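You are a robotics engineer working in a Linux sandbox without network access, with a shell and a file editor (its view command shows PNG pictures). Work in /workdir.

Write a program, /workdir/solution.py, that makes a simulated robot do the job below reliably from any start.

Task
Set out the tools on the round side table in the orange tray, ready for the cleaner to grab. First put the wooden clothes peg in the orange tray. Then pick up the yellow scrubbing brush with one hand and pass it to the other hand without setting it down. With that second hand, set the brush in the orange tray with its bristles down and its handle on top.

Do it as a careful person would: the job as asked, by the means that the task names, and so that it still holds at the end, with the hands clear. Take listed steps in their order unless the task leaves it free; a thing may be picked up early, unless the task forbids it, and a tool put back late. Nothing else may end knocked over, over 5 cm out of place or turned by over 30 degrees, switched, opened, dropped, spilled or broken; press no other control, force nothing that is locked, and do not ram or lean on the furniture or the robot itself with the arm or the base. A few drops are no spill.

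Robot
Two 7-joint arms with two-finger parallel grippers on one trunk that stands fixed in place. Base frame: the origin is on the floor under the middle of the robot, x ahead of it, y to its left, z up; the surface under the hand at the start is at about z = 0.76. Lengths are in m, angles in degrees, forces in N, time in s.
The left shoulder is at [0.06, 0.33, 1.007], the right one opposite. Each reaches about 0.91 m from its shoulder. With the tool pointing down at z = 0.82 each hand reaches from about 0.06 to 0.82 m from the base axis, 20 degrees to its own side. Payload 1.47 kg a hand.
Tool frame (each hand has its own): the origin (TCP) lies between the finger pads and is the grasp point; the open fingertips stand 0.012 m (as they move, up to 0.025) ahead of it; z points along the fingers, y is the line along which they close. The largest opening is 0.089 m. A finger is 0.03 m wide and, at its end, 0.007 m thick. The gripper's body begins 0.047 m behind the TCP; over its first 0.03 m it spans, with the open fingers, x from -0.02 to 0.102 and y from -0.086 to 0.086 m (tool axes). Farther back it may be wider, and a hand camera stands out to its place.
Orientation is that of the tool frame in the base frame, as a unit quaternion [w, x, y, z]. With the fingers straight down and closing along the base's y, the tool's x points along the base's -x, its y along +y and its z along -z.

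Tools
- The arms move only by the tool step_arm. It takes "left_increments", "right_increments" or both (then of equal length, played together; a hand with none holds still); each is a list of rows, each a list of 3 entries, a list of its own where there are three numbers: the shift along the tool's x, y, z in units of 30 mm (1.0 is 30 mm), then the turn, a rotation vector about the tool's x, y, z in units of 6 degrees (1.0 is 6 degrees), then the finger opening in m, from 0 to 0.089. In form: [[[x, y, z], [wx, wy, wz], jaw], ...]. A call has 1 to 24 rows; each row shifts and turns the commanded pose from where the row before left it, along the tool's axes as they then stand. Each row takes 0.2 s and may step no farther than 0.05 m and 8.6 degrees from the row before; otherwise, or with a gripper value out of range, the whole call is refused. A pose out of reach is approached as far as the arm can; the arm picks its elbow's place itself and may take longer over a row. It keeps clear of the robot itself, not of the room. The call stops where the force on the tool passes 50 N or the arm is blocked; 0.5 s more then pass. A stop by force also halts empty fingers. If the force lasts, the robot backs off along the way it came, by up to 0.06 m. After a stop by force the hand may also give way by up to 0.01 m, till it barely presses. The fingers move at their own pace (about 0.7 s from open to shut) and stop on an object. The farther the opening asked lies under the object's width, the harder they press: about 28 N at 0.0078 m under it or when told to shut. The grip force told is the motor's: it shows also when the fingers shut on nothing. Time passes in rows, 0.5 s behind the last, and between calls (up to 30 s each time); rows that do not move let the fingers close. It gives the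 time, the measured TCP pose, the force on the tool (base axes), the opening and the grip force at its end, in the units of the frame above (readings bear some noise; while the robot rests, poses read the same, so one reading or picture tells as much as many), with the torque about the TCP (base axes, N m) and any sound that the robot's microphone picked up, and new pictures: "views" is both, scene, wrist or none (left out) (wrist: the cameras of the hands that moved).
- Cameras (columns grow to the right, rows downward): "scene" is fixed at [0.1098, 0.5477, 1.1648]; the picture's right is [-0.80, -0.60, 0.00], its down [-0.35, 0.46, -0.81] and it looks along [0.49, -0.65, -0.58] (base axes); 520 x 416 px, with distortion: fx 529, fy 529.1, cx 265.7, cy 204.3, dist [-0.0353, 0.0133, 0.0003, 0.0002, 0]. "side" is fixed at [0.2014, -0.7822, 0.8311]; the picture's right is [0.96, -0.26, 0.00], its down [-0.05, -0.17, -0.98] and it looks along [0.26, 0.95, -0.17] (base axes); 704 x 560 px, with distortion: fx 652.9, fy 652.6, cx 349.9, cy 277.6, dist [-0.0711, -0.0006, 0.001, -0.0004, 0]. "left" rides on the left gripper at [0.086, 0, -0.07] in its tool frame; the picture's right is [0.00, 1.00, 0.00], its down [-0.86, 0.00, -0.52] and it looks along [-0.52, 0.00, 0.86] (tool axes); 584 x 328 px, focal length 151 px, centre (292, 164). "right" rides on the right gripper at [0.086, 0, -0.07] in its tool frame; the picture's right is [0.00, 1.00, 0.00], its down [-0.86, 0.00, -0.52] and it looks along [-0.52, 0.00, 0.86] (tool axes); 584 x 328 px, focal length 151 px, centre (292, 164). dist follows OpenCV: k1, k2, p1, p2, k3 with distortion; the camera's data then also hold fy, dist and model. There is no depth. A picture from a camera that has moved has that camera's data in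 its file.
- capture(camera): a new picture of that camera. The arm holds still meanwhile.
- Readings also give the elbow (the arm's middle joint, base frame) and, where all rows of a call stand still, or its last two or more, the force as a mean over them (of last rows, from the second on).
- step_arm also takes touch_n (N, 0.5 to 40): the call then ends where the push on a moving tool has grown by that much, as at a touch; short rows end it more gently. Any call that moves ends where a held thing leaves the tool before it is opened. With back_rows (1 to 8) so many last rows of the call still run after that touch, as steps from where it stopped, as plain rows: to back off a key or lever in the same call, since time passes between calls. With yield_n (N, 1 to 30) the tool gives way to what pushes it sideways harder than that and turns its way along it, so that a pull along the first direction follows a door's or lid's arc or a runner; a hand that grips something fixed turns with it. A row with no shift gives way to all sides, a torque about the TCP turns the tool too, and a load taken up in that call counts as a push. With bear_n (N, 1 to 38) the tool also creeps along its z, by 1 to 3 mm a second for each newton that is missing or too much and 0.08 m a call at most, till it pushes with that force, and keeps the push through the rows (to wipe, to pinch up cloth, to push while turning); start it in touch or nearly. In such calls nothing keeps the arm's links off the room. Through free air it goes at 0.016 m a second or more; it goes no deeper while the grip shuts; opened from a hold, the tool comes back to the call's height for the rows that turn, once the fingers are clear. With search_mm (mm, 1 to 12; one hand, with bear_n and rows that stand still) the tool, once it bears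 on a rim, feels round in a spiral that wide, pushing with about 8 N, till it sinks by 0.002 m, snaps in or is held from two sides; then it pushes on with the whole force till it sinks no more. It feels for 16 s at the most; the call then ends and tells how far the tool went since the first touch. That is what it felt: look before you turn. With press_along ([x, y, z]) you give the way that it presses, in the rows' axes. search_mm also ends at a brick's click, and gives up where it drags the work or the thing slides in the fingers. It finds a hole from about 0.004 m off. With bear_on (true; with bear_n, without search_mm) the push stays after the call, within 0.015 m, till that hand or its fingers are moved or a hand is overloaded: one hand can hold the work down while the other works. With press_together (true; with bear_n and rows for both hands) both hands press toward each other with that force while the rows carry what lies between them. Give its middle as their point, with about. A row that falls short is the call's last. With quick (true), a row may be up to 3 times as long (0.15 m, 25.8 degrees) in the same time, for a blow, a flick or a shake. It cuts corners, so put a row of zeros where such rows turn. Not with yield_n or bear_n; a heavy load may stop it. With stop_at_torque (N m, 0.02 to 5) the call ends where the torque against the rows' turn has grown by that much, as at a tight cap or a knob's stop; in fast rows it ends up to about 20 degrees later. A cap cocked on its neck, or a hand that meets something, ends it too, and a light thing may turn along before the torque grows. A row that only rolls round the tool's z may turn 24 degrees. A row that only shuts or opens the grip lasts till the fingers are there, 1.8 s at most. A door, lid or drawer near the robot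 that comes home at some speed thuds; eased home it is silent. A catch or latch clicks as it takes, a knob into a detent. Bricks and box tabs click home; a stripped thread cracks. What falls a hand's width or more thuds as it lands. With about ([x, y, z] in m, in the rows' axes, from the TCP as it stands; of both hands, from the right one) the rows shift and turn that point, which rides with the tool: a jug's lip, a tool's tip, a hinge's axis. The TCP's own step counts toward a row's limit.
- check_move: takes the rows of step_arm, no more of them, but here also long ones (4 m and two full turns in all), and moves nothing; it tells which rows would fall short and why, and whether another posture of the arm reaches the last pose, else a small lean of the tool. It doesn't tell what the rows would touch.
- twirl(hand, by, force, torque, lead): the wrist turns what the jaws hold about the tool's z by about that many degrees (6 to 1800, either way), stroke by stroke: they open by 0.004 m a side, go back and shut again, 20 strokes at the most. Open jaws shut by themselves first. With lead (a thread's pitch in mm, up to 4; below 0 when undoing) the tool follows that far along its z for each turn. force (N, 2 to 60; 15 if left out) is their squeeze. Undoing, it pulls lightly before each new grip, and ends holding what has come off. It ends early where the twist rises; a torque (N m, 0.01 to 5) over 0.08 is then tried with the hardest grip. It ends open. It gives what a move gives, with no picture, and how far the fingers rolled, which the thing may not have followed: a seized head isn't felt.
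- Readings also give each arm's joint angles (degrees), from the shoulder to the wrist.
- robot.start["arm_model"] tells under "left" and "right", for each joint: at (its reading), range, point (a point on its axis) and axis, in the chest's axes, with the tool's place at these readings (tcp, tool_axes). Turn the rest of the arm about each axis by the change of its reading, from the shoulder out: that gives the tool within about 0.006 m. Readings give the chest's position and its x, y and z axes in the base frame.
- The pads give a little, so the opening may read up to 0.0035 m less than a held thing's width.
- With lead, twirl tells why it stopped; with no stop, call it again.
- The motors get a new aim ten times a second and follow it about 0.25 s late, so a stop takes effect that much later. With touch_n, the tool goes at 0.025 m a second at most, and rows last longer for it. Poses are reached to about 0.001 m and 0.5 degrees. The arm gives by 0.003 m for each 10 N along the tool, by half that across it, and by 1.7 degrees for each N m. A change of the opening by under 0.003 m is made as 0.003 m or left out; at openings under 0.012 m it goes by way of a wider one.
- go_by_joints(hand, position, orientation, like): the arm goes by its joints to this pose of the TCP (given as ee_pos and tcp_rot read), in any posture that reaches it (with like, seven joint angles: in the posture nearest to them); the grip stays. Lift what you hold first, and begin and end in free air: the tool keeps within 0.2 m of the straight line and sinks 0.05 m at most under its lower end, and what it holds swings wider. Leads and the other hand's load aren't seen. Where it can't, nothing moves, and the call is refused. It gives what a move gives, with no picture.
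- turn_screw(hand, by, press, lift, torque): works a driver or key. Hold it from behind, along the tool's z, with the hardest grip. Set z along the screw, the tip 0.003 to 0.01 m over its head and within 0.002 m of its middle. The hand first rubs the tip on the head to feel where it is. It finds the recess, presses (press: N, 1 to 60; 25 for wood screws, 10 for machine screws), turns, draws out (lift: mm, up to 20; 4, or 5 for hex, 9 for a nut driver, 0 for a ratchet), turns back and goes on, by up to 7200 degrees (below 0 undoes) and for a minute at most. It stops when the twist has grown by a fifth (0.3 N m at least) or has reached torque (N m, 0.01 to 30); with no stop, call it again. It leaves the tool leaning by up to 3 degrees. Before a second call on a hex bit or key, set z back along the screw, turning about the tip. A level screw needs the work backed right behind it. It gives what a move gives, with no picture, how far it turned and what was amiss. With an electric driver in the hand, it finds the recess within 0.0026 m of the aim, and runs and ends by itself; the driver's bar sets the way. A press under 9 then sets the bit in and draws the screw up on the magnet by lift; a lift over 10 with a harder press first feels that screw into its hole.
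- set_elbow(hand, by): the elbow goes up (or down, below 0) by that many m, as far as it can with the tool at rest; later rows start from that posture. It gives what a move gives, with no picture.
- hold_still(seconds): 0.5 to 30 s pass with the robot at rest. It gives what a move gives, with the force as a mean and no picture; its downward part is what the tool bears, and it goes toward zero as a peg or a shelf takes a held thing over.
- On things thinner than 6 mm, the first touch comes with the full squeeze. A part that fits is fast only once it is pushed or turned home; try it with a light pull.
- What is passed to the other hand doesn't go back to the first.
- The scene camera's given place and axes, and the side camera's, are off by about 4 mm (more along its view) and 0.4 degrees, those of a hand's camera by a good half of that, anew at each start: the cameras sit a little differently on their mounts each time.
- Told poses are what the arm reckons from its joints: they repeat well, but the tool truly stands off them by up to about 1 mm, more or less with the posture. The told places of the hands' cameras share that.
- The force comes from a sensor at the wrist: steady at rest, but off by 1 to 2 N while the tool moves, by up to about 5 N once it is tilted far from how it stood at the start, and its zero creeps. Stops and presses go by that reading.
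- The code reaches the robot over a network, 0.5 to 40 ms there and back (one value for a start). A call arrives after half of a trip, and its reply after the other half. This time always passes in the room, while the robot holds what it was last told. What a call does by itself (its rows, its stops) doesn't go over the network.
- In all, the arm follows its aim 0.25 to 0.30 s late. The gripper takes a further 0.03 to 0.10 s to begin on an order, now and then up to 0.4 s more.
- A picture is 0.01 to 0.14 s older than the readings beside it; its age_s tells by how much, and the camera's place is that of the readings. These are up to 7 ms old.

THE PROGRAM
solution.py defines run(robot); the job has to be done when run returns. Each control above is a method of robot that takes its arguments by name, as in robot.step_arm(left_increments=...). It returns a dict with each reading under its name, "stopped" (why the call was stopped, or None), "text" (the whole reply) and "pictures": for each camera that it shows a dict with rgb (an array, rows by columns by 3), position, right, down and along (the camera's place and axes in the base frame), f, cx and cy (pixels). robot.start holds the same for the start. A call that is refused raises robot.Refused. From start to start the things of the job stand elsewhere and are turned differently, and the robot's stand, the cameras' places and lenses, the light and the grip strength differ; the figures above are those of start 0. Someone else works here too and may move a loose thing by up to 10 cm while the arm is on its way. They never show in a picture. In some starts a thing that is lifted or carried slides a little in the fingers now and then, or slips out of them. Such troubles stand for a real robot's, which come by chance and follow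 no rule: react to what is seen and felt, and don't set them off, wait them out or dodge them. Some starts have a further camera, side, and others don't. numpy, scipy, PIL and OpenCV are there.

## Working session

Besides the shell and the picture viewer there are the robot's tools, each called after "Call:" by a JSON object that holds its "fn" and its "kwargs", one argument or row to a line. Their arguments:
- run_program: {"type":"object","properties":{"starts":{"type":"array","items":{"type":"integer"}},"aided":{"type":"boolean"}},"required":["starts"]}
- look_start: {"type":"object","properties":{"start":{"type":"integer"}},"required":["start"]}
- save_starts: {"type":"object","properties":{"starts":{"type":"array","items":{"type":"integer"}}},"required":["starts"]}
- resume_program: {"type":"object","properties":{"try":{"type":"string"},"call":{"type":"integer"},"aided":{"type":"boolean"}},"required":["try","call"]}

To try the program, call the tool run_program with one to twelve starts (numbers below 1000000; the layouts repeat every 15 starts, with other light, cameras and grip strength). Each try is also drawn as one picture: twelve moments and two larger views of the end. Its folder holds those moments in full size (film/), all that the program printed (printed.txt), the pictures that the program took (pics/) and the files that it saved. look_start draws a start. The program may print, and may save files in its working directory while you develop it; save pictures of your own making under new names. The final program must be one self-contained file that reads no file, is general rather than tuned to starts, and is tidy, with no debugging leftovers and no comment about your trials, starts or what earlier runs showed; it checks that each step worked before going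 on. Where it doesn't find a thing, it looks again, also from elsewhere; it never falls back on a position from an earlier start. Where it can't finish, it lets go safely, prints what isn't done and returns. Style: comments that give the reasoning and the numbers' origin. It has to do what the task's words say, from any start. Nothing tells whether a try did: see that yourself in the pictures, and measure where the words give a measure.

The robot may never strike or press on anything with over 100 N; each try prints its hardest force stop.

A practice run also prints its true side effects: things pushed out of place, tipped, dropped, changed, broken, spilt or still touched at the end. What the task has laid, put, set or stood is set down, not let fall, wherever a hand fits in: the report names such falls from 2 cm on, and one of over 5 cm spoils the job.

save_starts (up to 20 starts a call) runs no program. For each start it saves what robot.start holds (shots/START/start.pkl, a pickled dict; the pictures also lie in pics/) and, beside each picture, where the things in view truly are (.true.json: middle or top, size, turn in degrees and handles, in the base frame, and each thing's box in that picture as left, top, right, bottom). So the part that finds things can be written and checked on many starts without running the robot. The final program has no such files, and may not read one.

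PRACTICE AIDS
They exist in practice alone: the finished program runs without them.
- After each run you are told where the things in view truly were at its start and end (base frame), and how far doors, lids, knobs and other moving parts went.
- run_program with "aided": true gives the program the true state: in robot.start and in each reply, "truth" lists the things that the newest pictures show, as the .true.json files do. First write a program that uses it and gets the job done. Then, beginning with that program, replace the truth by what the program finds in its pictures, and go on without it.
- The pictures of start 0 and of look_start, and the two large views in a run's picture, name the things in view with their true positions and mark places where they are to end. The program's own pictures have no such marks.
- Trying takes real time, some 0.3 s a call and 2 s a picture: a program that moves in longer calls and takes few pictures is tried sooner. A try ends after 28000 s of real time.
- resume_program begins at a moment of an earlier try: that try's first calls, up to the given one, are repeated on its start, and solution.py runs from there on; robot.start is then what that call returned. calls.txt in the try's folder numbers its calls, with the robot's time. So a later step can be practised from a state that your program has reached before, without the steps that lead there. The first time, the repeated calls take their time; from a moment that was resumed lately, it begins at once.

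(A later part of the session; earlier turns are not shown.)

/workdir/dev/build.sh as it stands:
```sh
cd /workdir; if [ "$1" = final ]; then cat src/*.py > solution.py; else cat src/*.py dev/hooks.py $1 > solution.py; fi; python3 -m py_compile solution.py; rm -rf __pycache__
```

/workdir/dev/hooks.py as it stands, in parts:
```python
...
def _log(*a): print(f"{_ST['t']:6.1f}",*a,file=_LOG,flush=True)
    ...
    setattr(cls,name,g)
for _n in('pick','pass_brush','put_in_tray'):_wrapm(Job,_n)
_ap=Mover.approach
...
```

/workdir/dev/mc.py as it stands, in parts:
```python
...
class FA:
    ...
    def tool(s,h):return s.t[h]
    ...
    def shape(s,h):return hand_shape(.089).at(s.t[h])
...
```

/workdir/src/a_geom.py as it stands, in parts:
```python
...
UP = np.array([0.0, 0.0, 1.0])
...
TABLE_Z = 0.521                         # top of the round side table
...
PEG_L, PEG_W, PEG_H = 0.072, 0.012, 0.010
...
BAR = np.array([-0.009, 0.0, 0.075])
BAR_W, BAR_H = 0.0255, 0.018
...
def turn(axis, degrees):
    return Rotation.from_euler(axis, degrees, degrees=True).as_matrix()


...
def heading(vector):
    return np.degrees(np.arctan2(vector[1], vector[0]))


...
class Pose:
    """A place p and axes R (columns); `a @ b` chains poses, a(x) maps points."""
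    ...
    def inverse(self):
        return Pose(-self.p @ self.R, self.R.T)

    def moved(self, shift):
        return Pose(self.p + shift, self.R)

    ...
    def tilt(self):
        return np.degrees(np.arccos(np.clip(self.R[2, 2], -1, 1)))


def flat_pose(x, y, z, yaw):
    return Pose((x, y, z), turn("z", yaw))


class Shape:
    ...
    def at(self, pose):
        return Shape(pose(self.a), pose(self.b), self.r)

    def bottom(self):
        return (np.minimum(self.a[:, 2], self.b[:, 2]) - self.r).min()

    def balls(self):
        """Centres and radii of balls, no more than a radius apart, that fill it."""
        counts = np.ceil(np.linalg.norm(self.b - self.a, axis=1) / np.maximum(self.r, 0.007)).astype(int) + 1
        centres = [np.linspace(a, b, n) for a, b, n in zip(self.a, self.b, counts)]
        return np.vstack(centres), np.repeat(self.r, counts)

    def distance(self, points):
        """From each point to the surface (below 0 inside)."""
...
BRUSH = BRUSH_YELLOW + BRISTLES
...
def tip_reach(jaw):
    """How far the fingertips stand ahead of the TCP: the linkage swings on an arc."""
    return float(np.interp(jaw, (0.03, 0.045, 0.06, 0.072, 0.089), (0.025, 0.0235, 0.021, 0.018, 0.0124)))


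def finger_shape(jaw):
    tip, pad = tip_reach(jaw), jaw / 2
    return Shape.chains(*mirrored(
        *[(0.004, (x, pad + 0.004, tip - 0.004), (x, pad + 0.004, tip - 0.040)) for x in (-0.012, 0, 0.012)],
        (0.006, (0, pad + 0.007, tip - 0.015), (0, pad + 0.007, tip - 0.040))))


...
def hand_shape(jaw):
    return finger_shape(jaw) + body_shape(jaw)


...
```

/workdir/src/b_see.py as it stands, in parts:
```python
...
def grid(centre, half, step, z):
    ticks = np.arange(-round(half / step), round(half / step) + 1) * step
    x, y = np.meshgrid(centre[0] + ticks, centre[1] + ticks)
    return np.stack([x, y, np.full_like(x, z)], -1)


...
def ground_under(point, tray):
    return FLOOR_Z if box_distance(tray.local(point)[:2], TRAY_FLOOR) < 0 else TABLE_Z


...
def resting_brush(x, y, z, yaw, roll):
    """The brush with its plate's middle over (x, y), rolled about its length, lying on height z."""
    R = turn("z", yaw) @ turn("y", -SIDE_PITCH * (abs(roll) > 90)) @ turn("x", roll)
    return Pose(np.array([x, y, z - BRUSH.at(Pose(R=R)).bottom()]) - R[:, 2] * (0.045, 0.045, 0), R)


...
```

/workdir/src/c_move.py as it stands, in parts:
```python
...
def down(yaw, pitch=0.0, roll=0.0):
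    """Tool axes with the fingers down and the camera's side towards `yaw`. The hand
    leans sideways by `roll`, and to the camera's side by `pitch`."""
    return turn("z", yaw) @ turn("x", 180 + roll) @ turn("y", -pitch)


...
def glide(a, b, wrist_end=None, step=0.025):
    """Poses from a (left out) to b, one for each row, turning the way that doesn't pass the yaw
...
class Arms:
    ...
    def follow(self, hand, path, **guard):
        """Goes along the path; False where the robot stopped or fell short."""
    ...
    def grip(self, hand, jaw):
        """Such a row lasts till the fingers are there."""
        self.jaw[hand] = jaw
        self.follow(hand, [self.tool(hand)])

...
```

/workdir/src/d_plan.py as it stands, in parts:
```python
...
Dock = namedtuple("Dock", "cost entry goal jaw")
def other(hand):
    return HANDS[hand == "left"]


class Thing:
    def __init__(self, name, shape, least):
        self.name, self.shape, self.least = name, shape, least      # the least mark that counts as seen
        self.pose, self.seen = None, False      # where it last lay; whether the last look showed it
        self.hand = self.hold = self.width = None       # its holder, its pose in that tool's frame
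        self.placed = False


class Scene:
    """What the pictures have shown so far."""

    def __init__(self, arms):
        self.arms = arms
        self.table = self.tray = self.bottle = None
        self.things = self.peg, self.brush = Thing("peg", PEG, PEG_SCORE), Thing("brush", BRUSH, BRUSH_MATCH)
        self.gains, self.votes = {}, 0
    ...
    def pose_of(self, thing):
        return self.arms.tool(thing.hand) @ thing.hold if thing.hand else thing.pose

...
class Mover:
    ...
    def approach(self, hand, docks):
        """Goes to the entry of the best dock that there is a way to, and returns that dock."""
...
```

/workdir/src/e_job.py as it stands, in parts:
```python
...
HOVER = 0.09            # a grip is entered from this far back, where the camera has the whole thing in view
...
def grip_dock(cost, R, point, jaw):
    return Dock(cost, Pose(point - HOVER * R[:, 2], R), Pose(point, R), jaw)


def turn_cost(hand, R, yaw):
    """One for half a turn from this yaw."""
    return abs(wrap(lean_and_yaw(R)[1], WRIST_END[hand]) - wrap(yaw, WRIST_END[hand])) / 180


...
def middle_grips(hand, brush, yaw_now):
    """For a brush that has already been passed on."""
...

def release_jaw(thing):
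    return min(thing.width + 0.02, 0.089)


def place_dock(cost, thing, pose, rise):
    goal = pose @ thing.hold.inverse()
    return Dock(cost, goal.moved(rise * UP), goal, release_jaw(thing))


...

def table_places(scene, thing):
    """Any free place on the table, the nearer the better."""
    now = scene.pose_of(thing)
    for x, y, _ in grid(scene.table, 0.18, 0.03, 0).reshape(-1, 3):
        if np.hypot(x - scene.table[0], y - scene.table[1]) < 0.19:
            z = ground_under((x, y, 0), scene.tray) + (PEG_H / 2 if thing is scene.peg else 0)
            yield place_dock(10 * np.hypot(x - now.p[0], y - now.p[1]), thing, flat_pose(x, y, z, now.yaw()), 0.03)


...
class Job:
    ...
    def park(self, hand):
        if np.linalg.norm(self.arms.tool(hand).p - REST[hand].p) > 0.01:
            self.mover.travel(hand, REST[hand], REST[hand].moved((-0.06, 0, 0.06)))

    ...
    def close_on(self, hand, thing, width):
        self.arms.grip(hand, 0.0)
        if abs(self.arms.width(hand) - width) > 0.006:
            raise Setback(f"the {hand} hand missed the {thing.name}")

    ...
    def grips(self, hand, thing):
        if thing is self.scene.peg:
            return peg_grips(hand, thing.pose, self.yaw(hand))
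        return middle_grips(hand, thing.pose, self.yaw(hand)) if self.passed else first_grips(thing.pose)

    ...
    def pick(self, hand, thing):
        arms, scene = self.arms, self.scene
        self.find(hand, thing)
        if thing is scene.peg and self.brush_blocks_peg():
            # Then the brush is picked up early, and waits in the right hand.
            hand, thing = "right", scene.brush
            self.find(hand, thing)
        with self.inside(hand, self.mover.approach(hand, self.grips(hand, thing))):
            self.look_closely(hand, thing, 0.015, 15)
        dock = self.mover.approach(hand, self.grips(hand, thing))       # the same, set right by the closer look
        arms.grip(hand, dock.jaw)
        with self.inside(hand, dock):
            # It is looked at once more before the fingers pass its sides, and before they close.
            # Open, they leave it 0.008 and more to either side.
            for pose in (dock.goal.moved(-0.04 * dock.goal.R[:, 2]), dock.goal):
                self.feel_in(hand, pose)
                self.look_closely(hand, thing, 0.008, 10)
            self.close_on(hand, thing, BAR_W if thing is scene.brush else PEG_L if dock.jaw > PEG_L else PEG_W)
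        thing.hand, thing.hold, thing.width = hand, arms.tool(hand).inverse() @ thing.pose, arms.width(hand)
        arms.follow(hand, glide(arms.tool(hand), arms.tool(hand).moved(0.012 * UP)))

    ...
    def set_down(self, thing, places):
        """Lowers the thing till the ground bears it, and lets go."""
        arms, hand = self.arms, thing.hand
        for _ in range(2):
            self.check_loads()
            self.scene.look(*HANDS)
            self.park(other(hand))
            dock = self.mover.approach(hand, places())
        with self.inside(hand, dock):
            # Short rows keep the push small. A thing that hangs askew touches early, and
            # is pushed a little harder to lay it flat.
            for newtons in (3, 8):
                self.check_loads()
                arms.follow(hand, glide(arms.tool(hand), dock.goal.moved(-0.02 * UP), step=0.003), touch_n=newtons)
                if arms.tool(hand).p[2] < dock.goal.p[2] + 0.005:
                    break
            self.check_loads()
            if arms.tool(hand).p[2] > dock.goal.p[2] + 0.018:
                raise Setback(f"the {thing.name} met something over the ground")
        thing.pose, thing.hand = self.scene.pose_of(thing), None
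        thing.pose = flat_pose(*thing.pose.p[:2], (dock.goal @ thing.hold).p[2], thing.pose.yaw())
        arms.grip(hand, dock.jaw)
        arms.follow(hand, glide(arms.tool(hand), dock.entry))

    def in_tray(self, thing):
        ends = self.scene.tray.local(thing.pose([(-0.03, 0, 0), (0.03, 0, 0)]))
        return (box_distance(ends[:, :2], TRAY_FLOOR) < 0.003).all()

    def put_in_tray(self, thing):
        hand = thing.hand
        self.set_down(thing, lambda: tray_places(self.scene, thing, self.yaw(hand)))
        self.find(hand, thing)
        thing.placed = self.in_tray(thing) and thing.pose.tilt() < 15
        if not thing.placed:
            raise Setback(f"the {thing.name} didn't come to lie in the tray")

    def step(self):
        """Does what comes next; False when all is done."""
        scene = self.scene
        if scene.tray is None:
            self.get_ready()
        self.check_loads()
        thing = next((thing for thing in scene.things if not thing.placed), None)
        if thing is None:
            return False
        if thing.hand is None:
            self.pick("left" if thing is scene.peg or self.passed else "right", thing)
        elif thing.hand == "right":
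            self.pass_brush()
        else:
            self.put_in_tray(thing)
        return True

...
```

View /workdir/dev/m1.png

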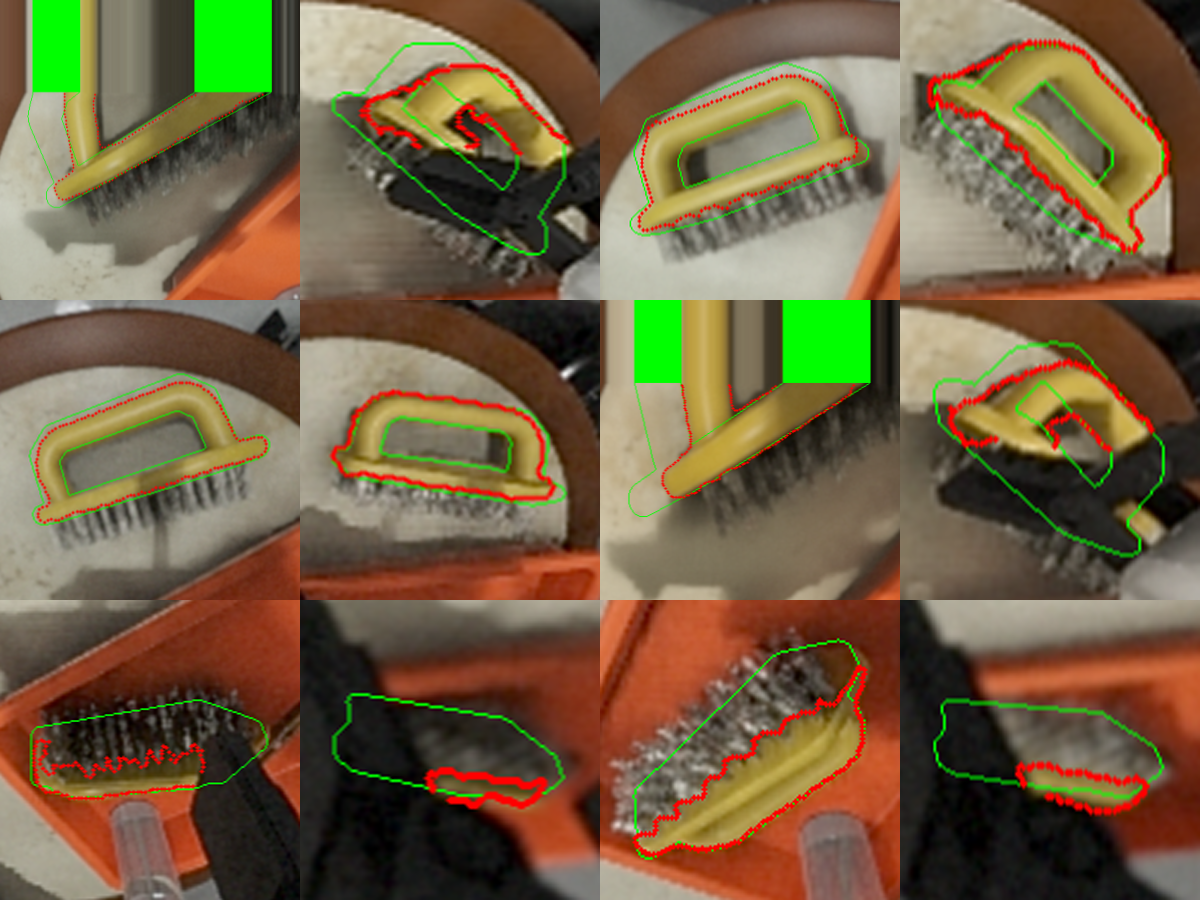

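```bash
cd /workdir && export OMP_NUM_THREADS=1 && cat dev/mc.py && cat > dev/t.py <<'EOF'
import sys;sys.path.insert(0,'dev')
exec(open("dev/evb.py").read().rsplit("if __name__",1)[0])
B=resting_brush(0,0,0,0,106)
print(B(BAR),B(BAR-(0.04,0,0)),B((0,0,.042)))
for roll in (75,82,90,98):
  for jaw in (0.03,0.034,0.038):
    out=[]
    for off in (0,0.002,0.004):
        R=B.R@turn('x',-roll)@down(0,0)
        P=Pose(B(BAR+(0,0,off)),R)
        back=(0.0025-finger_shape(jaw).at(P).bottom())/-R[2,2]
        P=P.moved(-back*R[:,2])
        c,r=hand_shape(jaw).balls()
        room=min((BRUSH.at(B).distance(P.moved(-d*R[:,2])(c))-r).min() for d in np.arange(0,.06,.005))
        out.append(f"off{off}: past {1e3*(tip_reach(.018)-back):.1f} room {1e3*room:.1f}")
    print(roll,jaw,*out,sep='  ')
EOF
python3 dev/t.py
```

```text
import sys;sys.path.insert(0,'dev')
exec(open('dev/vw.py').read().split("if __name__")[0])
from lib import load
class FA:
    def __init__(s):s.t=dict(REST)
    def tool(s,h):return s.t[h]
    def width(s,h):return .089
    def shape(s,h):return hand_shape(.089).at(s.t[h])
def scene_of(i):
    _,T=load(i);a=FA();sc=Scene(a)
    f=lambda n,z:flat_pose(*T[n]['centre'][:2],z,T[n]['yaw'])
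    sc.tray=f('plastic tray',TABLE_Z);sc.table=sc.tray.p+[.0125,-.1315,0];sc.bottle=sc.tray((.09,.072,.003))
    sc.peg.pose=f('clothes peg',TABLE_Z+.005);sc.brush.pose=f('scrubbing brush',TABLE_Z)
    return sc,Mover(a,sc)
def gap(sc,th):
    c,r=th.shape.at(th.pose).balls();o=sc.brush if th is sc.peg else sc.peg
    return min((box_distance(sc.tray.local(c)[:,:2],TRAY_RIM,.02)-r).min(),(o.shape.at(o.pose).distance(c)-r).min()),np.linalg.norm((c-sc.table)[:,:2],axis=1).max()
if __name__=='__main__':
    rng=np.random.default_rng(1);S=[scene_of(i) for i in range(15)];n=0;bad=[];C=[]
    while n<int(sys.argv[1]):
        i=rng.integers(15);sc,m=S[i];th=sc.things[rng.integers(2)];old=th.pose;a=rng.uniform(0,6.28)
        th.pose=old.moved(rng.uniform(.05,.1)*np.array([np.cos(a),np.sin(a),0]));g,r=gap(sc,th)
        if g>.003 and r<.265:
            n+=1;row=[]
            for t,h in((sc.peg,'left'),(sc.brush,'right')):
                keep=sc.peg.pose
                if t is sc.brush:sc.peg.pose=None
                d=next(m.best_docks(h,peg_grips(h,t.pose,180) if t is sc.peg else first_grips(t.pose)),None);sc.peg.pose=keep
                row.append(99 if d is None else d.cost)
                if d is None:
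                    u=((t.pose.p-sc.table)@ROOM_AXES)[:2]*1e3
                    tg=(box_distance(sc.tray.local(t.shape.at(t.pose).balls()[0])[:,:2],TRAY_RIM,.02)).min()
                    bp=sc.brush.pose;sc.brush.pose=None if t is sc.peg else bp
                    alone=t is sc.peg and next(m.best_docks(h,peg_grips(h,t.pose,180)),None) is not None;sc.brush.pose=bp
                    bad.append(f"{i} moved {th.name} no {t.name} u{u.round().astype(int).tolist()} y{wrap(t.pose.yaw()+45,-90,180):.0f} gap{g*1e3:.0f} tray{tg*1e3:.0f} alone {alone}")
            C.append(row)
        th.pose=old
    print(n,len(bad),np.percentile(C,[50,75,90],axis=0).round(1).tolist());print('\n'.join(bad[:40]))
[-0.00840125 -0.02883785  0.01569923] [-0.04830381 -0.02883785  0.01290897] [-0.00005768  0.00288379  0.02540091]
75  0.03  off0: past 2.4 room 5.1  off0.002: past 1.7 room 3.1  off0.004: past 1.1 room 1.2
75  0.034  off0: past 1.6 room 7.0  off0.002: past 0.9 room 5.1  off0.004: past 0.3 room 3.2
75  0.038  off0: past 0.8 room 9.0  off0.002: past 0.1 room 7.1  off0.004: past -0.5 room 5.4
82  0.03  off0: past 4.7 room 5.5  off0.002: past 4.1 room 3.6  off0.004: past 3.5 room 1.7
82  0.034  off0: past 4.2 room 7.5  off0.002: past 3.6 room 5.6  off0.004: past 3.0 room 3.6
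82  0.038  off0: past 3.7 room 9.6  off0.002: past 3.1 room 7.6  off0.004: past 2.5 room 5.5
90  0.03  off0: past 7.3 room 6.0  off0.002: past 6.7 room 4.0  off0.004: past 6.1 room 2.0
90  0.034  off0: past 7.1 room 8.0  off0.002: past 6.5 room 6.0  off0.004: past 6.0 room 4.0
90  0.038  off0: past 6.9 room 7.9  off0.002: past 6.4 room 8.0  off0.004: past 5.8 room 6.0
98  0.03  off0: past 9.8 room 3.0  off0.002: past 9.2 room 3.6  off0.004: past 8.7 room 1.6
98  0.034  off0: past 9.9 room 1.3  off0.002: past 9.4 room 3.2  off0.004: past 8.8 room 3.6
98  0.038  off0: past 10.0 room -0.4  off0.002: past 9.5 room 1.5  off0.004: past 8.9 room 3.4
```

```bash
cd /workdir && export OMP_NUM_THREADS=1 && python3 - <<'EOF'
p='src/e_job.py';s=open(p).read()
s=s.replace('''def release_jaw(thing):
''','''def side_grips(hand, brush, yaw_now):
    """For a toppled brush: square to the handle, one finger in the loop, the tips 2.5 mm over the ground."""
    jaw, lowest = 2 * BAR_H, BRUSH.at(brush).bottom() + 0.0025
    for side, offset, pitch in product((0, 180), (0.01, -0.01, 0.025), (0, -12, 12, -25, 25, -40)):
        R = brush.R @ turn("x", -90 * np.sign(brush.R[2, 1])) @ down(side, pitch)
        point = brush(BAR + (offset, 0, 0))
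        point += (lowest - finger_shape(jaw).at(Pose(point, R)).bottom()) * R[:, 2] / R[2, 2]
        yield grip_dock(20 * abs(offset - 0.01) + abs(pitch) / 12 + turn_cost(hand, R, yaw_now), R, point, jaw)


def release_jaw(thing):
''')
a=s.index('def table_places');b=s.index('# -----',a)
s=s[:a]+'''def stances(thing, yaw_now):
    """Ways to stand a held thing, and their costs. A brush that is held from its side lays the hand
    flat, pointing away from its arm. It may stay a little rolled: from under 35 degrees it rocks upright."""
    if not thing.held_sideways():
        return [(0, turn("z", yaw_now))]
    along = thing.hold.R[2]         # the tool's z in the brush's frame
    yaw = (-45 if thing.hand == "left" else 45) - heading(along)
    return [(abs(twist) / 30 + roll / 25, turn("z", yaw + twist) @ turn("x", -roll * np.sign(along[1])))
            for twist, roll in product((0, -25, 25, -50, 50), (12, 25))]


def table_places(scene, thing):
    """Any free place on the table, the nearer the better."""
    now = scene.pose_of(thing)
    spots = grid(scene.table, 0.18, 0.03, 0).reshape(-1, 3)
    spots = spots[np.linalg.norm((spots - scene.table)[:, :2], axis=1) < 0.19]
    for spot, (cost, R) in product(spots, stances(thing, now.yaw())):
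        pose = Pose(spot + (ground_under(spot, scene.tray) - thing.shape.at(Pose(R=R)).bottom()) * UP, R)
        yield place_dock(cost + 10 * np.linalg.norm((spot - now.p)[:2]), thing, pose, 0.05)


'''+s[b:]
s=s.replace('''        return middle_grips(hand, thing.pose, self.yaw(hand)) if self.passed''','''        if thing.toppled():
            return side_grips(hand, thing.pose, self.yaw(hand))
        return middle_grips(hand, thing.pose, self.yaw(hand)) if self.passed''')
s=s.replace('''            self.close_on(hand, thing, BAR_W if thing is scene.brush else PEG_L if dock.jaw > PEG_L else PEG_W)
''','''            if thing is scene.peg:
                self.close_on(hand, thing, PEG_L if dock.jaw > PEG_L else PEG_W)
            else:
                self.close_on(hand, thing, BAR_H if thing.toppled() else BAR_W)
''')
s=s.replace('''        thing.pose, thing.hand = self.scene.pose_of(thing), None
        thing.pose = flat_pose(*thing.pose.p[:2], (dock.goal @ thing.hold).p[2], thing.pose.yaw())
        arms.grip(hand, dock.jaw)
        arms.follow(hand, glide(arms.tool(hand), dock.entry))
''','''        tool, lies = arms.tool(hand), self.scene.pose_of(thing)
        # A finger in the loop has to be drawn out backwards.
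        way_out = tool.moved(-HOVER * tool.R[:, 2]) if thing.held_sideways() else dock.entry
        z = ground_under(lies.p, self.scene.tray) + PEG_H / 2 * (thing is self.scene.peg)
        thing.pose, thing.hand = flat_pose(*lies.p[:2], z, lies.yaw()), None
        arms.grip(hand, dock.jaw)
        arms.follow(hand, glide(arms.tool(hand), way_out))
''')
s=s.replace("thing.placed = self.in_tray(thing) and thing.pose.tilt() < 15","thing.placed = self.in_tray(thing) and not thing.toppled()")
s=s.replace('''        elif thing.hand == "right":
''','''        elif thing.held_sideways():
            self.set_down(thing, lambda: table_places(scene, thing))
        elif thing.hand == "right":
''')
open(p,'w').write(s)
p='src/d_plan.py';s=open(p).read()
s=s.replace('''        self.placed = False

''','''        self.placed = False

    def toppled(self):
        return self.pose.tilt() > 45

    def held_sideways(self):
        """Whether the fingers close along what should be its vertical."""
        return abs(self.hold.R[1, 2]) > 0.9

''',1)
open(p,'w').write(s)
EOF
cat > dev/f_top.py <<'EOF'

# practice fault: roll the held brush over low above the table and let it go
_D={'done':False};_rng=np.random.default_rng()
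_D['who']='left' if _rng.random()<.5 else 'right'
_st=Job.step
def _step(s):
    th=s.scene.brush
    if not _D['done'] and th.hand==_D['who'] and not th.held_sideways():
        _D['done']=True;h=th.hand;s.park(other(h))
        docks=[]
        for _ in range(300):
            x,y=s.scene.table[:2]+_rng.uniform((-.2,-.15),(-.04,.03))
            P=resting_brush(x,y,TABLE_Z+.012,_rng.uniform(0,360),_rng.choice((-1,1))*62)
            g=P@th.hold.inverse()
            if g.R[2,2]<-.25 and g.R[0,2]>-.2:docks.append(Dock(_rng.random(),g.moved(.04*UP),g,.06))
        d=s.mover.approach(h,docks);s.arms.follow(h,glide(s.arms.tool(h),d.goal))
        s.arms.grip(h,.06);t=s.arms.tool(h);s.arms.follow(h,glide(t,t.moved(-.06*t.R[:,2]+.02*UP)));s.arms.grip(h,0.0);_log('DROP')
    return _st(s)
Job.step=_step
SETBACKS=6
EOF
sed -i "s/for _n in('pick','pass_brush','put_in_tray')/for _n in('pick','pass_brush','put_in_tray','set_down')/" dev/hooks.py
sh dev/build.sh dev/f_top.py
```

```text
(no output)
```

Call:
{"fn": "run_program", "kwargs": {
  "starts": [140,141,142,143],
  "aided": true
}}

```text
start 140: the program ran to its end; ended at 175 s after 238 calls; force stops 0; side effects: none; picture: runs/017_start140/film.png
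truly, at the start (base frame, m): clothes peg middle [0.466, -0.023, 0.526], turned -44.0 degrees; orange tray top [0.566, 0.128, 0.524], turned -57.0 degrees; scrubbing brush middle [0.368, -0.063, 0.563], turned -53.0 degrees; spray head middle [0.671, 0.084, 0.621], turned 62.0 degrees; clear spray bottle trigger middle [0.662, 0.068, 0.675], turned to -0.0 degrees (shut 0.0, open 20.0); spray bottle middle [0.675, 0.091, 0.596], turned 62.0 degrees; plastic tray middle [0.566, 0.128, 0.543], turned -57.0 degrees; round side table middle [0.578, -0.004, 0.261], turned -45.0 degrees
truly, at the end (base frame, m): clothes peg middle [0.574, 0.191, 0.529], turned -42.0 degrees; orange tray top [0.566, 0.128, 0.524], turned -57.0 degrees; scrubbing brush middle [0.433, -0.109, 0.563], turned 50.0 degrees; spray head middle [0.671, 0.084, 0.621], turned 62.0 degrees; clear spray bottle trigger middle [0.662, 0.068, 0.675], turned to -0.0 degrees (shut 0.0, open 20.0); plastic tray middle [0.566, 0.128, 0.543], turned -57.0 degrees; spray bottle middle [0.675, 0.091, 0.596], turned 62.0 degrees
truly, parts that move: clear spray bottle trigger turns from 0 (shut) to 20 (open) degrees: -0 at the start, -0 to -0 on the way, -0 at the end; floor bin lid turns from 0 (shut) to 98 (open) degrees: -0 at the start, -0 to -0 on the way, -0 at the end
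Setback: the brush slipped out.
Setback: the left hand finds no clear way.
Setback: the left hand finds no clear way.
Setback: the left hand finds no clear way.
Setback: the left hand finds no clear way.
Setback: the left hand finds no clear way.
Not done: the brush isn't in the tray.

start 141: the program ran to its end; ended at 158 s after 145 calls; force stops 0; side effects: scrubber is still touched; picture: runs/017_start141/film.png
truly, at the start (base frame, m): clothes peg middle [0.499, -0.087, 0.526], turned -53.0 degrees; orange tray top [0.565, 0.128, 0.524], turned -57.0 degrees; scrubbing brush middle [0.359, -0.029, 0.563], turned 136.0 degrees; spray head middle [0.67, 0.084, 0.621], turned 62.0 degrees; clear spray bottle trigger middle [0.661, 0.069, 0.675], turned to -0.0 degrees (shut 0.0, open 20.0); spray bottle middle [0.674, 0.092, 0.596], turned 62.0 degrees; plastic tray middle [0.565, 0.128, 0.543], turned -57.0 degrees; round side table middle [0.578, -0.003, 0.261], turned -45.0 degrees
truly, at the end (base frame, m): clothes peg middle [0.575, 0.19, 0.529], turned -41.0 degrees; orange tray top [0.565, 0.128, 0.524], turned -57.0 degrees; scrubbing brush middle [0.482, -0.311, 0.822], turned 25.0 degrees; spray head middle [0.67, 0.084, 0.621], turned 62.0 degrees; clear spray bottle trigger middle [0.661, 0.069, 0.675], turned to -0.0 degrees (shut 0.0, open 20.0); plastic tray middle [0.565, 0.128, 0.543], turned -57.0 degrees; spray bottle middle [0.674, 0.092, 0.596], turned 62.0 degrees
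truly, parts that move: clear spray bottle trigger turns from 0 (shut) to 20 (open) degrees: -0 at the start, -0 to -0 on the way, -0 at the end; floor bin lid turns from 0 (shut) to 98 (open) degrees: -0 at the start, -0 to -0 on the way, -0 at the end
Setback: the brush has moved.
Setback: the brush slipped out.
Setback: the right hand stopped on its way.
Setback: the brush slipped out.
Setback: the brush met something over the ground.
Setback: the right hand stopped on its way.
Not done: the brush isn't in the tray; the brush wasn't passed to the other hand.

start 142: the program ran to its end; ended at 179 s after 152 calls; force stops 0; side effects: none; picture: runs/017_start142/film.png
truly, at the start (base frame, m): clothes peg middle [0.435, -0.026, 0.526], turned -128.0 degrees; orange tray top [0.635, 0.129, 0.524], turned -57.0 degrees; scrubbing brush middle [0.557, -0.115, 0.563], turned 126.0 degrees; spray head middle [0.74, 0.085, 0.621], turned 62.0 degrees; plastic tray middle [0.635, 0.129, 0.543], turned -57.0 degrees; spray bottle middle [0.744, 0.093, 0.596], turned 62.0 degrees; round side table middle [0.648, -0.003, 0.261], turned -45.0 degrees
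truly, at the end (base frame, m): clothes peg middle [0.648, 0.192, 0.529], turned -86.0 degrees; scrubbing brush middle [0.614, 0.114, 0.566], turned 123.0 degrees; spray head middle [0.74, 0.085, 0.621], turned 62.0 degrees; plastic tray middle [0.635, 0.129, 0.543], turned -57.0 degrees; clear spray bottle trigger middle [0.731, 0.069, 0.675], turned to -0.0 degrees (shut 0.0, open 20.0); spray bottle middle [0.744, 0.093, 0.596], turned 62.0 degrees
truly, parts that move: floor bin lid turns from 0 (shut) to 98 (open) degrees: -0 at the start, -0 to -0 on the way, -0 at the end; clear spray bottle trigger turns from 0 (shut) to 20 (open) degrees: -0 at the start, -0 to -0 on the way, -0 at the end
Setback: the brush slipped out.
Done.

start 143: the program ran to its end; ended at 158 s after 225 calls; force stops 0; side effects: none; picture: runs/017_start143/film.png
truly, at the start (base frame, m): clothes peg middle [0.529, 0.0, 0.526], turned -51.0 degrees; orange tray top [0.643, 0.12, 0.524], turned -57.0 degrees; scrubbing brush middle [0.482, -0.05, 0.563], turned -55.0 degrees; plastic tray middle [0.643, 0.12, 0.543], turned -57.0 degrees; clear spray bottle trigger middle [0.74, 0.061, 0.675], turned to -0.0 degrees (shut 0.0, open 20.0); spray head middle [0.748, 0.077, 0.621], turned 62.0 degrees; round side table middle [0.656, -0.011, 0.261], turned -45.0 degrees
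truly, at the end (base frame, m): clothes peg middle [0.656, 0.181, 0.529], turned -70.0 degrees; orange tray top [0.643, 0.12, 0.524], turned -57.0 degrees; scrubbing brush middle [0.515, -0.034, 0.563], turned 133.0 degrees; plastic tray middle [0.643, 0.12, 0.543], turned -57.0 degrees; spray head middle [0.748, 0.077, 0.621], turned 62.0 degrees; clear spray bottle trigger middle [0.74, 0.061, 0.675], turned to -0.0 degrees (shut 0.0, open 20.0); spray bottle middle [0.752, 0.084, 0.596], turned 62.0 degrees
truly, parts that move: clear spray bottle trigger turns from 0 (shut) to 20 (open) degrees: -0 at the start, -0 to -0 on the way, -0 at the end; floor bin lid turns from 0 (shut) to 98 (open) degrees: -0 at the start, -0 to -0 on the way, -0 at the end
Setback: the left hand finds no clear way.
Setback: the left hand finds no clear way.
Setback: the left hand finds no clear way.
Setback: the left hand finds no clear way.
Setback: the left hand finds no clear way.
Setback: the left hand finds no clear way.
Not done: the brush isn't in the tray.
```

```bash
cd /workdir && grep -A80 DROP runs/017_start141/log.txt | grep -v "find_tray\|find_peg\|view" | cut -c1-210 | head -48; echo; grep -A75 DROP runs/017_start142/log.txt | grep -v "find_tray\|find_peg\|view" | cut -c1-190 | head -40
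```

```text
  82.9 DROP
  82.9 pick right brush
  88.5   #74 r 24 [436, -12, 714] y151 l12 w 0.0 F [0, 0, 0] [4, 43, 42, 113, -52, 51, -71] e 1.19 
  90.2   #75 r 5 [436, -8, 721] y180 l0 w 0.0 F [0, 0, 0] [-8, 45, 50, 118, -53, 43, -104] e 1.19 
  90.2   dock r c0.0 [436, -8, 721] y180 l0 jaw 0.0 room 131 cpu0.2
  91.5   #76 r 1 [436, -8, 721] y180 l0 w 88.7 F [0, 0, 0] [-8, 45, 50, 118, -53, 43, -104] e 1.19 
  91.5     find_brush lr err[-1, -1, -1] y1 t106/106 m0.89
  95.0   #80 r 6 [379, -39, 640] y207 l17 w 88.7 F [0, 0, 0] [6, 48, 39, 124, -78, 46, -102] e 1.17 
  95.0   dock r c0.6 [395, -58, 554] y207 l16 jaw 0.036 room 7 cpu0.2
  95.0     refit_brush r err[0, -2, -1] y-1 t106/106 m0.99
  95.9   #83 r 1 [380, -38, 641] y206 l17 w 88.7 F [0, 0, 0] [7, 48, 39, 124, -77, 46, -100] e 1.17 
  95.9   dock r c0.4 [397, -57, 554] y206 l16 jaw 0.036 room 7 cpu0.2
  97.0   #84 r 1 [380, -38, 641] y206 l16 w 36.0 F [0, 0, 0] [7, 48, 39, 124, -77, 46, -100] e 1.17 
  99.7   #85 r 11 [389, -48, 592] y206 l16 w 36.0 F [0, 0, 1] [9, 56, 33, 119, -84, 43, -98] e 1.14 
  99.7     refit_brush r err[2, -2, -1] y-2 t106/106 m0.93
 101.9   #87 r 8 [397, -57, 554] y206 l16 w 36.0 F [-1, 0, 0] [10, 61, 30, 115, -88, 41, -96] e 1.11 
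 101.9     refit_brush r err[1, -2, -1] y-2 t106/106 m0.90
 103.0   #89 r 1 [397, -57, 554] y206 l16 w 18.0 F [-1, 0, 0] [10, 61, 30, 115, -88, 41, -96] e 1.11 
 103.9   #90 r 1 [396, -57, 566] y206 l16 w 18.0 F [0, 0, -1] [9, 60, 31, 117, -88, 42, -96] e 1.12 
 103.9 set_down brush
 103.9     find_held_brush lr err[1, -1, -2] y-1 t106/106 m0.78 was err[1, -2, -1] y-1 t106/106
 103.9   check right hand would fall short: row 18, 19, 20 (row 18: the arm would meet the robot's body; short by 0.003 m and 7.0 degrees; another posture of the arm reaches the last pose)
 108.4   #95 r 19 [401, -56, 616] y199 l16 w 0.0 F [0, 0, 0] [65, 45, -22, 133, -23, -2, -127] e 1.18 stopped in row 4 (right hand): the held thing left the tool; the commanded pose is now the measured one
 108.4 SETBACK the right hand stopped on its way
 108.4 pick right brush
 111.2   #97 r 10 [475, 122, 742] y150 l0 w 0.0 F [0, 0, 0] [51, 44, -4, 92, 5, 44, -106] e 1.18 
 111.2   dock r c0.0 [476, 122, 741] y150 l0 jaw 0.0 room 48 cpu0.1
 112.5   #98 r 1 [476, 121, 741] y150 l0 w 88.7 F [0, 0, 0] [51, 45, -4, 91, 5, 44, -106] e 1.18 
 112.5     find_brush lr err[-1, 0, -1] y2 t106/106 m0.82
 115.8   #102 r 9 [376, -45, 641] y200 l16 w 88.7 F [-1, 0, 0] [60, 38, -13, 130, -25, 18, -127] e 1.2 
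 115.8   dock r c0.7 [390, -66, 554] y200 l16 jaw 0.036 room 7 cpu0.1
 115.8     refit_brush r err[0, -2, -1] y0 t106/106 m1.00
 116.8   #105 r 1 [379, -46, 640] y199 l17 w 88.7 F [0, 0, 0] [60, 39, -13, 129, -24, 19, -126] e 1.2 
 116.8   dock r c0.4 [393, -67, 554] y199 l16 jaw 0.036 room 7 cpu0.2
 117.9   #106 r 1 [379, -46, 640] y199 l17 w 35.6 F [0, 0, 0] [60, 39, -13, 129, -24, 19, -126] e 1.2 
 120.4   #107 r 10 [387, -58, 592] y199 l17 w 35.6 F [0, 0, 0] [59, 48, -14, 126, -26, 14, -125] e 1.17 
 120.4     refit_brush r err[2, -2, -1] y-2 t106/106 m0.91
 122.6   #109 r 8 [392, -66, 554] y199 l16 w 35.6 F [0, 0, 0] [57, 55, -14, 122, -26, 10, -124] e 1.14 
 122.6     refit_brush r err[2, -3, -1] y-2 t106/106 m0.89
 123.5   #111 r 1 [392, -66, 554] y199 l16 w 18.4 F [-1, 0, 0] [57, 55, -14, 122, -26, 10, -124] e 1.14 
 124.4   #112 r 1 [392, -67, 566] y199 l16 w 18.0 F [0, 0, -1] [57, 52, -14, 124, -27, 10, -124] e 1.15 
 124.4 set_down brush
 124.4     find_held_brush lr err[2, -2, -2] y-1 t106/106 m0.82 was err[1, -3, -1] y-2 t106/106
 124.4   check right hand would fall short: row 19, 20, 21 (row 19: the arm would meet the robot's body; short by 0.002 m and 6.0 degrees; another posture of the arm reaches the last pose)
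 124.4   check right hand would fall short: row 20, 21 (row 20: the arm would meet the robot's body; short by 0.002 m and 6.0 degrees; another posture of the arm reaches the last pose)
 130.8   #118 r 19 [438, -56, 654] y136 l78 w 18.0 F [0, 0, -1] [5, 89, 16, 122, -33, -95, -123] e 0.96 
 130.8   dock r c1.2 [437, -56, 604] y137 l78 jaw 0.038 room 22 cpu1.0
 130.8     find_held_brush lr err[2, 2, -1] y2 t11/12 m0.65 was err[2, 1, -2] y1 t12/12

  94.5 DROP
  94.5 pick left brush
  98.2   #86 l 15 [508, -3, 721] y180 l0 w 0.0 F [0, 0, 0] [35, 38, 1, 107, -1, 35, -143] e 1.2 
  98.2   dock l c0.0 [508, -4, 721] y180 l0 jaw 0.0 room 131 cpu0.1
  99.6   #87 l 1 [508, -4, 722] y180 l0 w 88.8 F [0, 0, 0] [35, 38, 1, 107, -1, 35, -142] e 1.2 
  99.6     find_brush lr err[-4, -1, -1] y0 t106/106 m0.90
 104.5   #91 l 13 [378, 1, 640] y256 l17 w 88.8 F [0, 0, -1] [55, 41, -1, 137, 26, -14, -76] e 1.19 
 104.5   dock l c0.8 [401, -12, 554] y256 l16 jaw 0.036 room 7 cpu0.2
 104.5     refit_brush l err[1, -1, -1] y-0 t106/106 m1.00
 105.5   #94 l 1 [384, 0, 640] y256 l17 w 88.8 F [0, 0, 0] [55, 41, -2, 136, 26, -13, -77] e 1.19 
 105.5   dock l c0.4 [406, -12, 554] y255 l16 jaw 0.036 room 7 cpu0.2
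 106.7   #95 l 1 [384, 0, 640] y256 l17 w 35.6 F [0, 0, 0] [55, 41, -2, 136, 26, -13, -77] e 1.19 
 109.2   #96 l 10 [395, -7, 593] y255 l16 w 35.6 F [0, 1, 0] [53, 51, -1, 128, 23, -15, -76] e 1.15 
 109.2     refit_brush l err[2, 0, -1] y-1 t106/106 m0.93
 111.7   #98 l 9 [406, -11, 554] y256 l16 w 35.6 F [0, 0, 0] [50, 59, 0, 122, 21, -18, -75] e 1.11 
 111.7     refit_brush l err[3, 0, -1] y-1 t106/106 m0.89
 112.7   #100 l 1 [406, -11, 554] y256 l16 w 18.0 F [0, 0, 0] [50, 59, 0, 122, 21, -18, -75] e 1.11 
 113.5   #101 l 1 [405, -11, 565] y256 l16 w 18.0 F [0, 1, -2] [51, 57, 0, 123, 22, -17, -75] e 1.12 
 113.5 set_down brush
 113.5     find_held_brush lr err[0, -1, 2] y-2 t107/106 m0.71 was err[3, -1, -1] y-1 t106/106
 120.5   #105 l 24 [451, -71, 647] y35 l74 w 18.0 F [0, 1, -2] [-6, 107, 47, 114, -28, -73, 16] e 0.89 
 121.4   #106 l 2 [455, -76, 652] y47 l78 w 18.0 F [0, 0, -2] [-5, 108, 46, 110, -33, -74, 30] e 0.88 
 121.4   dock l c0.6 [455, -77, 602] y47 l79 jaw 0.038 room 47 cpu0.4
 121.4     find_held_brush lr err[1, 3, -1] y0 t12/12 m0.90 was err[-1, 2, 0] y3 t12/12
 123.7   #110 l 1 [452, -80, 654] y45 l78 w 18.0 F [0, 1, -2] [-4, 108, 47, 110, -31, -75, 28] e 0.88 
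 123.7   dock l c0.5 [452, -79, 603] y45 l78 jaw 0.038 room 47 cpu0.4
 128.0   #111 l 24 [453, -79, 605] y45 l78 w 18.0 F [0, 1, -1] [4, 110, 41, 99, -33, -76, 39] e 0.87 stopped in row 19 (left hand): the force on the tool changed by as much as was asked; the
 128.9   #112 l 1 [452, -80, 604] y45 l78 w 38.0 F [0, 1, -1] [4, 110, 40, 99, -33, -75, 39] e 0.87 
 130.7   #113 l 4 [396, -23, 622] y45 l78 w 38.0 F [0, 1, -1] [9, 101, 28, 114, -28, -92, 48] e 0.9 
 130.7 pick left brush
 130.7   check left hand would fall short: row 2, 3 (row 2: the arm would meet the robot's body; short by 0.008 m and 12.0 degrees; another posture of the arm reaches the last pose)
 130.7   check left hand would fall short: row 1, 2, 3, 4, 5, 6, 7, 8, 9 (row 1: the arm would meet the robot's body; short by 0.006 m and 6.0 degrees; another posture of the arm reaches the
 136.5   #117 l 24 [533, 74, 698] y263 l28 w 38.0 F [-1, 1, -1] [24, 41, -9, 124, -59, -21, -17] e 1.19 
 139.9   #118 l 14 [614, 130, 741] y180 l0 w 38.0 F [0, 0, 0] [-22, 56, 52, 96, -52, 55, -130] e 1.14 
 139.9   dock l c0.0 [614, 129, 741] y180 l0 jaw 0.038 room 67 cpu0.1
 141.1   #119 l 1 [614, 130, 741] y180 l1 w 88.8 F [0, 0, 0] [-22, 56, 52, 96, -52, 55, -130] e 1.14 
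 141.1     refit_brush lr err[0, -2, 0] y0 t0/0 m0.98
 145.3   #123 l 11 [466, -84, 685] y229 l0 w 88.8 F [0, 0, 0] [10, 58, 42, 96, -51, 48, -55] e 1.13 
 145.3   dock l c0.3 [467, -84, 596] y229 l0 jaw 0.06 room 15 cpu0.2
 145.3     refit_brush l err[2, -2, 0] y-0 t0/0 m0.99
```

```bash
cd /workdir && for s in 140 143; do grep -B14 -m1 "SETBACK the left hand finds" runs/017_start$s/log.txt | cut -c1-300 | grep -v "find_tray\|find_peg\|view" | tail -5; grep -c check runs/017_start$s/log.txt; done; grep -n "DROP\|pick\|set_down\|pass_b\|put_in" runs/017_start14[03]/log.txt | cut -c1-100 | head -40
```

```text
 148.3   check left hand would fall short: row 18, 19, 20, 21, 22, 23, 24 (row 18: joint 7 at its end (1 is at the shoulder); short by 0.003 m and 8.0 degrees; another posture of the arm reaches the last pose)
 148.3   check left hand would fall short: row 7, 8, 9 (row 7: the arm is stretched; short by 0.007 m and 2.0 degrees; another posture of the arm reaches the last pose)
 148.3   check left hand would fall short: row 8, 9 (row 8: the arm is stretched; short by 0.008 m and 3.0 degrees; another posture of the arm reaches the last pose)
 148.3   check left hand would fall short: row 10, 11 (row 10: the arm is stretched; short by 0.011 m and 5.0 degrees; another posture of the arm reaches the last pose)
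 148.3 SETBACK the left hand finds no clear way
100
  99.6   check left hand would fall short: row 1, 2, 3, 4, 5 (row 1: the arm would meet the robot's body; short by 0.016 m and 0.0 degrees; another posture of the arm reaches the last pose)
  99.6   check left hand would fall short: row 1, 2, 3, 4, 5 (row 1: the arm would meet the robot's body; short by 0.016 m and 0.0 degrees; another posture of the arm reaches the last pose)
  99.6   check left hand would fall short: row 1, 2, 3, 4, 5, 6 (row 1: the arm would meet the robot's body; short by 0.016 m and 0.0 degrees; another posture of the arm reaches the last pose)
  99.6   check left hand would fall short: row 1, 2, 3 (row 1: the arm would meet the robot's body; short by 0.015 m and 0.0 degrees; another posture of the arm reaches the last pose)
  99.6 SETBACK the left hand finds no clear way
120
runs/017_start140/log.txt:8:   4.7 pick left peg
runs/017_start140/log.txt:34:  22.4 put_in_tray peg
runs/017_start140/log.txt:35:  22.4 set_down peg
runs/017_start140/log.txt:58:  37.8 pick right brush
runs/017_start140/log.txt:84:  58.6 pass_brush
runs/017_start140/log.txt:126:  95.1 DROP
runs/017_start140/log.txt:127:  95.1 pick left brush
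runs/017_start140/log.txt:152: 117.2 set_down brush
runs/017_start140/log.txt:170: 138.4 pick left brush
runs/017_start140/log.txt:202: 148.3 pick left brush
runs/017_start140/log.txt:232: 153.7 pick left brush
runs/017_start140/log.txt:261: 160.2 pick left brush
runs/017_start140/log.txt:289: 165.1 pick left brush
runs/017_start143/log.txt:11:  12.3 pick left peg
runs/017_start143/log.txt:36:  30.2 put_in_tray peg
runs/017_start143/log.txt:37:  30.2 set_down peg
runs/017_start143/log.txt:57:  44.0 pick right brush
runs/017_start143/log.txt:82:  63.6 pass_brush
runs/017_start143/log.txt:124:  99.6 DROP
runs/017_start143/log.txt:125:  99.6 put_in_tray brush
runs/017_start143/log.txt:126:  99.6 set_down brush
runs/017_start143/log.txt:154:  99.6 put_in_tray brush
runs/017_start143/log.txt:155:  99.6 set_down brush
runs/017_start143/log.txt:183:  99.6 put_in_tray brush
runs/017_start143/log.txt:184:  99.6 set_down brush
runs/017_start143/log.txt:212:  99.6 put_in_tray brush
runs/017_start143/log.txt:213:  99.6 set_down brush
runs/017_start143/log.txt:241:  99.6 put_in_tray brush
runs/017_start143/log.txt:242:  99.6 set_down brush
runs/017_start143/log.txt:270:  99.6 put_in_tray brush
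runs/017_start143/log.txt:271:  99.6 set_down brush
runs/017_start143/log.txt:299:  99.6 set_down brush
runs/017_start143/log.txt:307: 150.6 set_down brush
```

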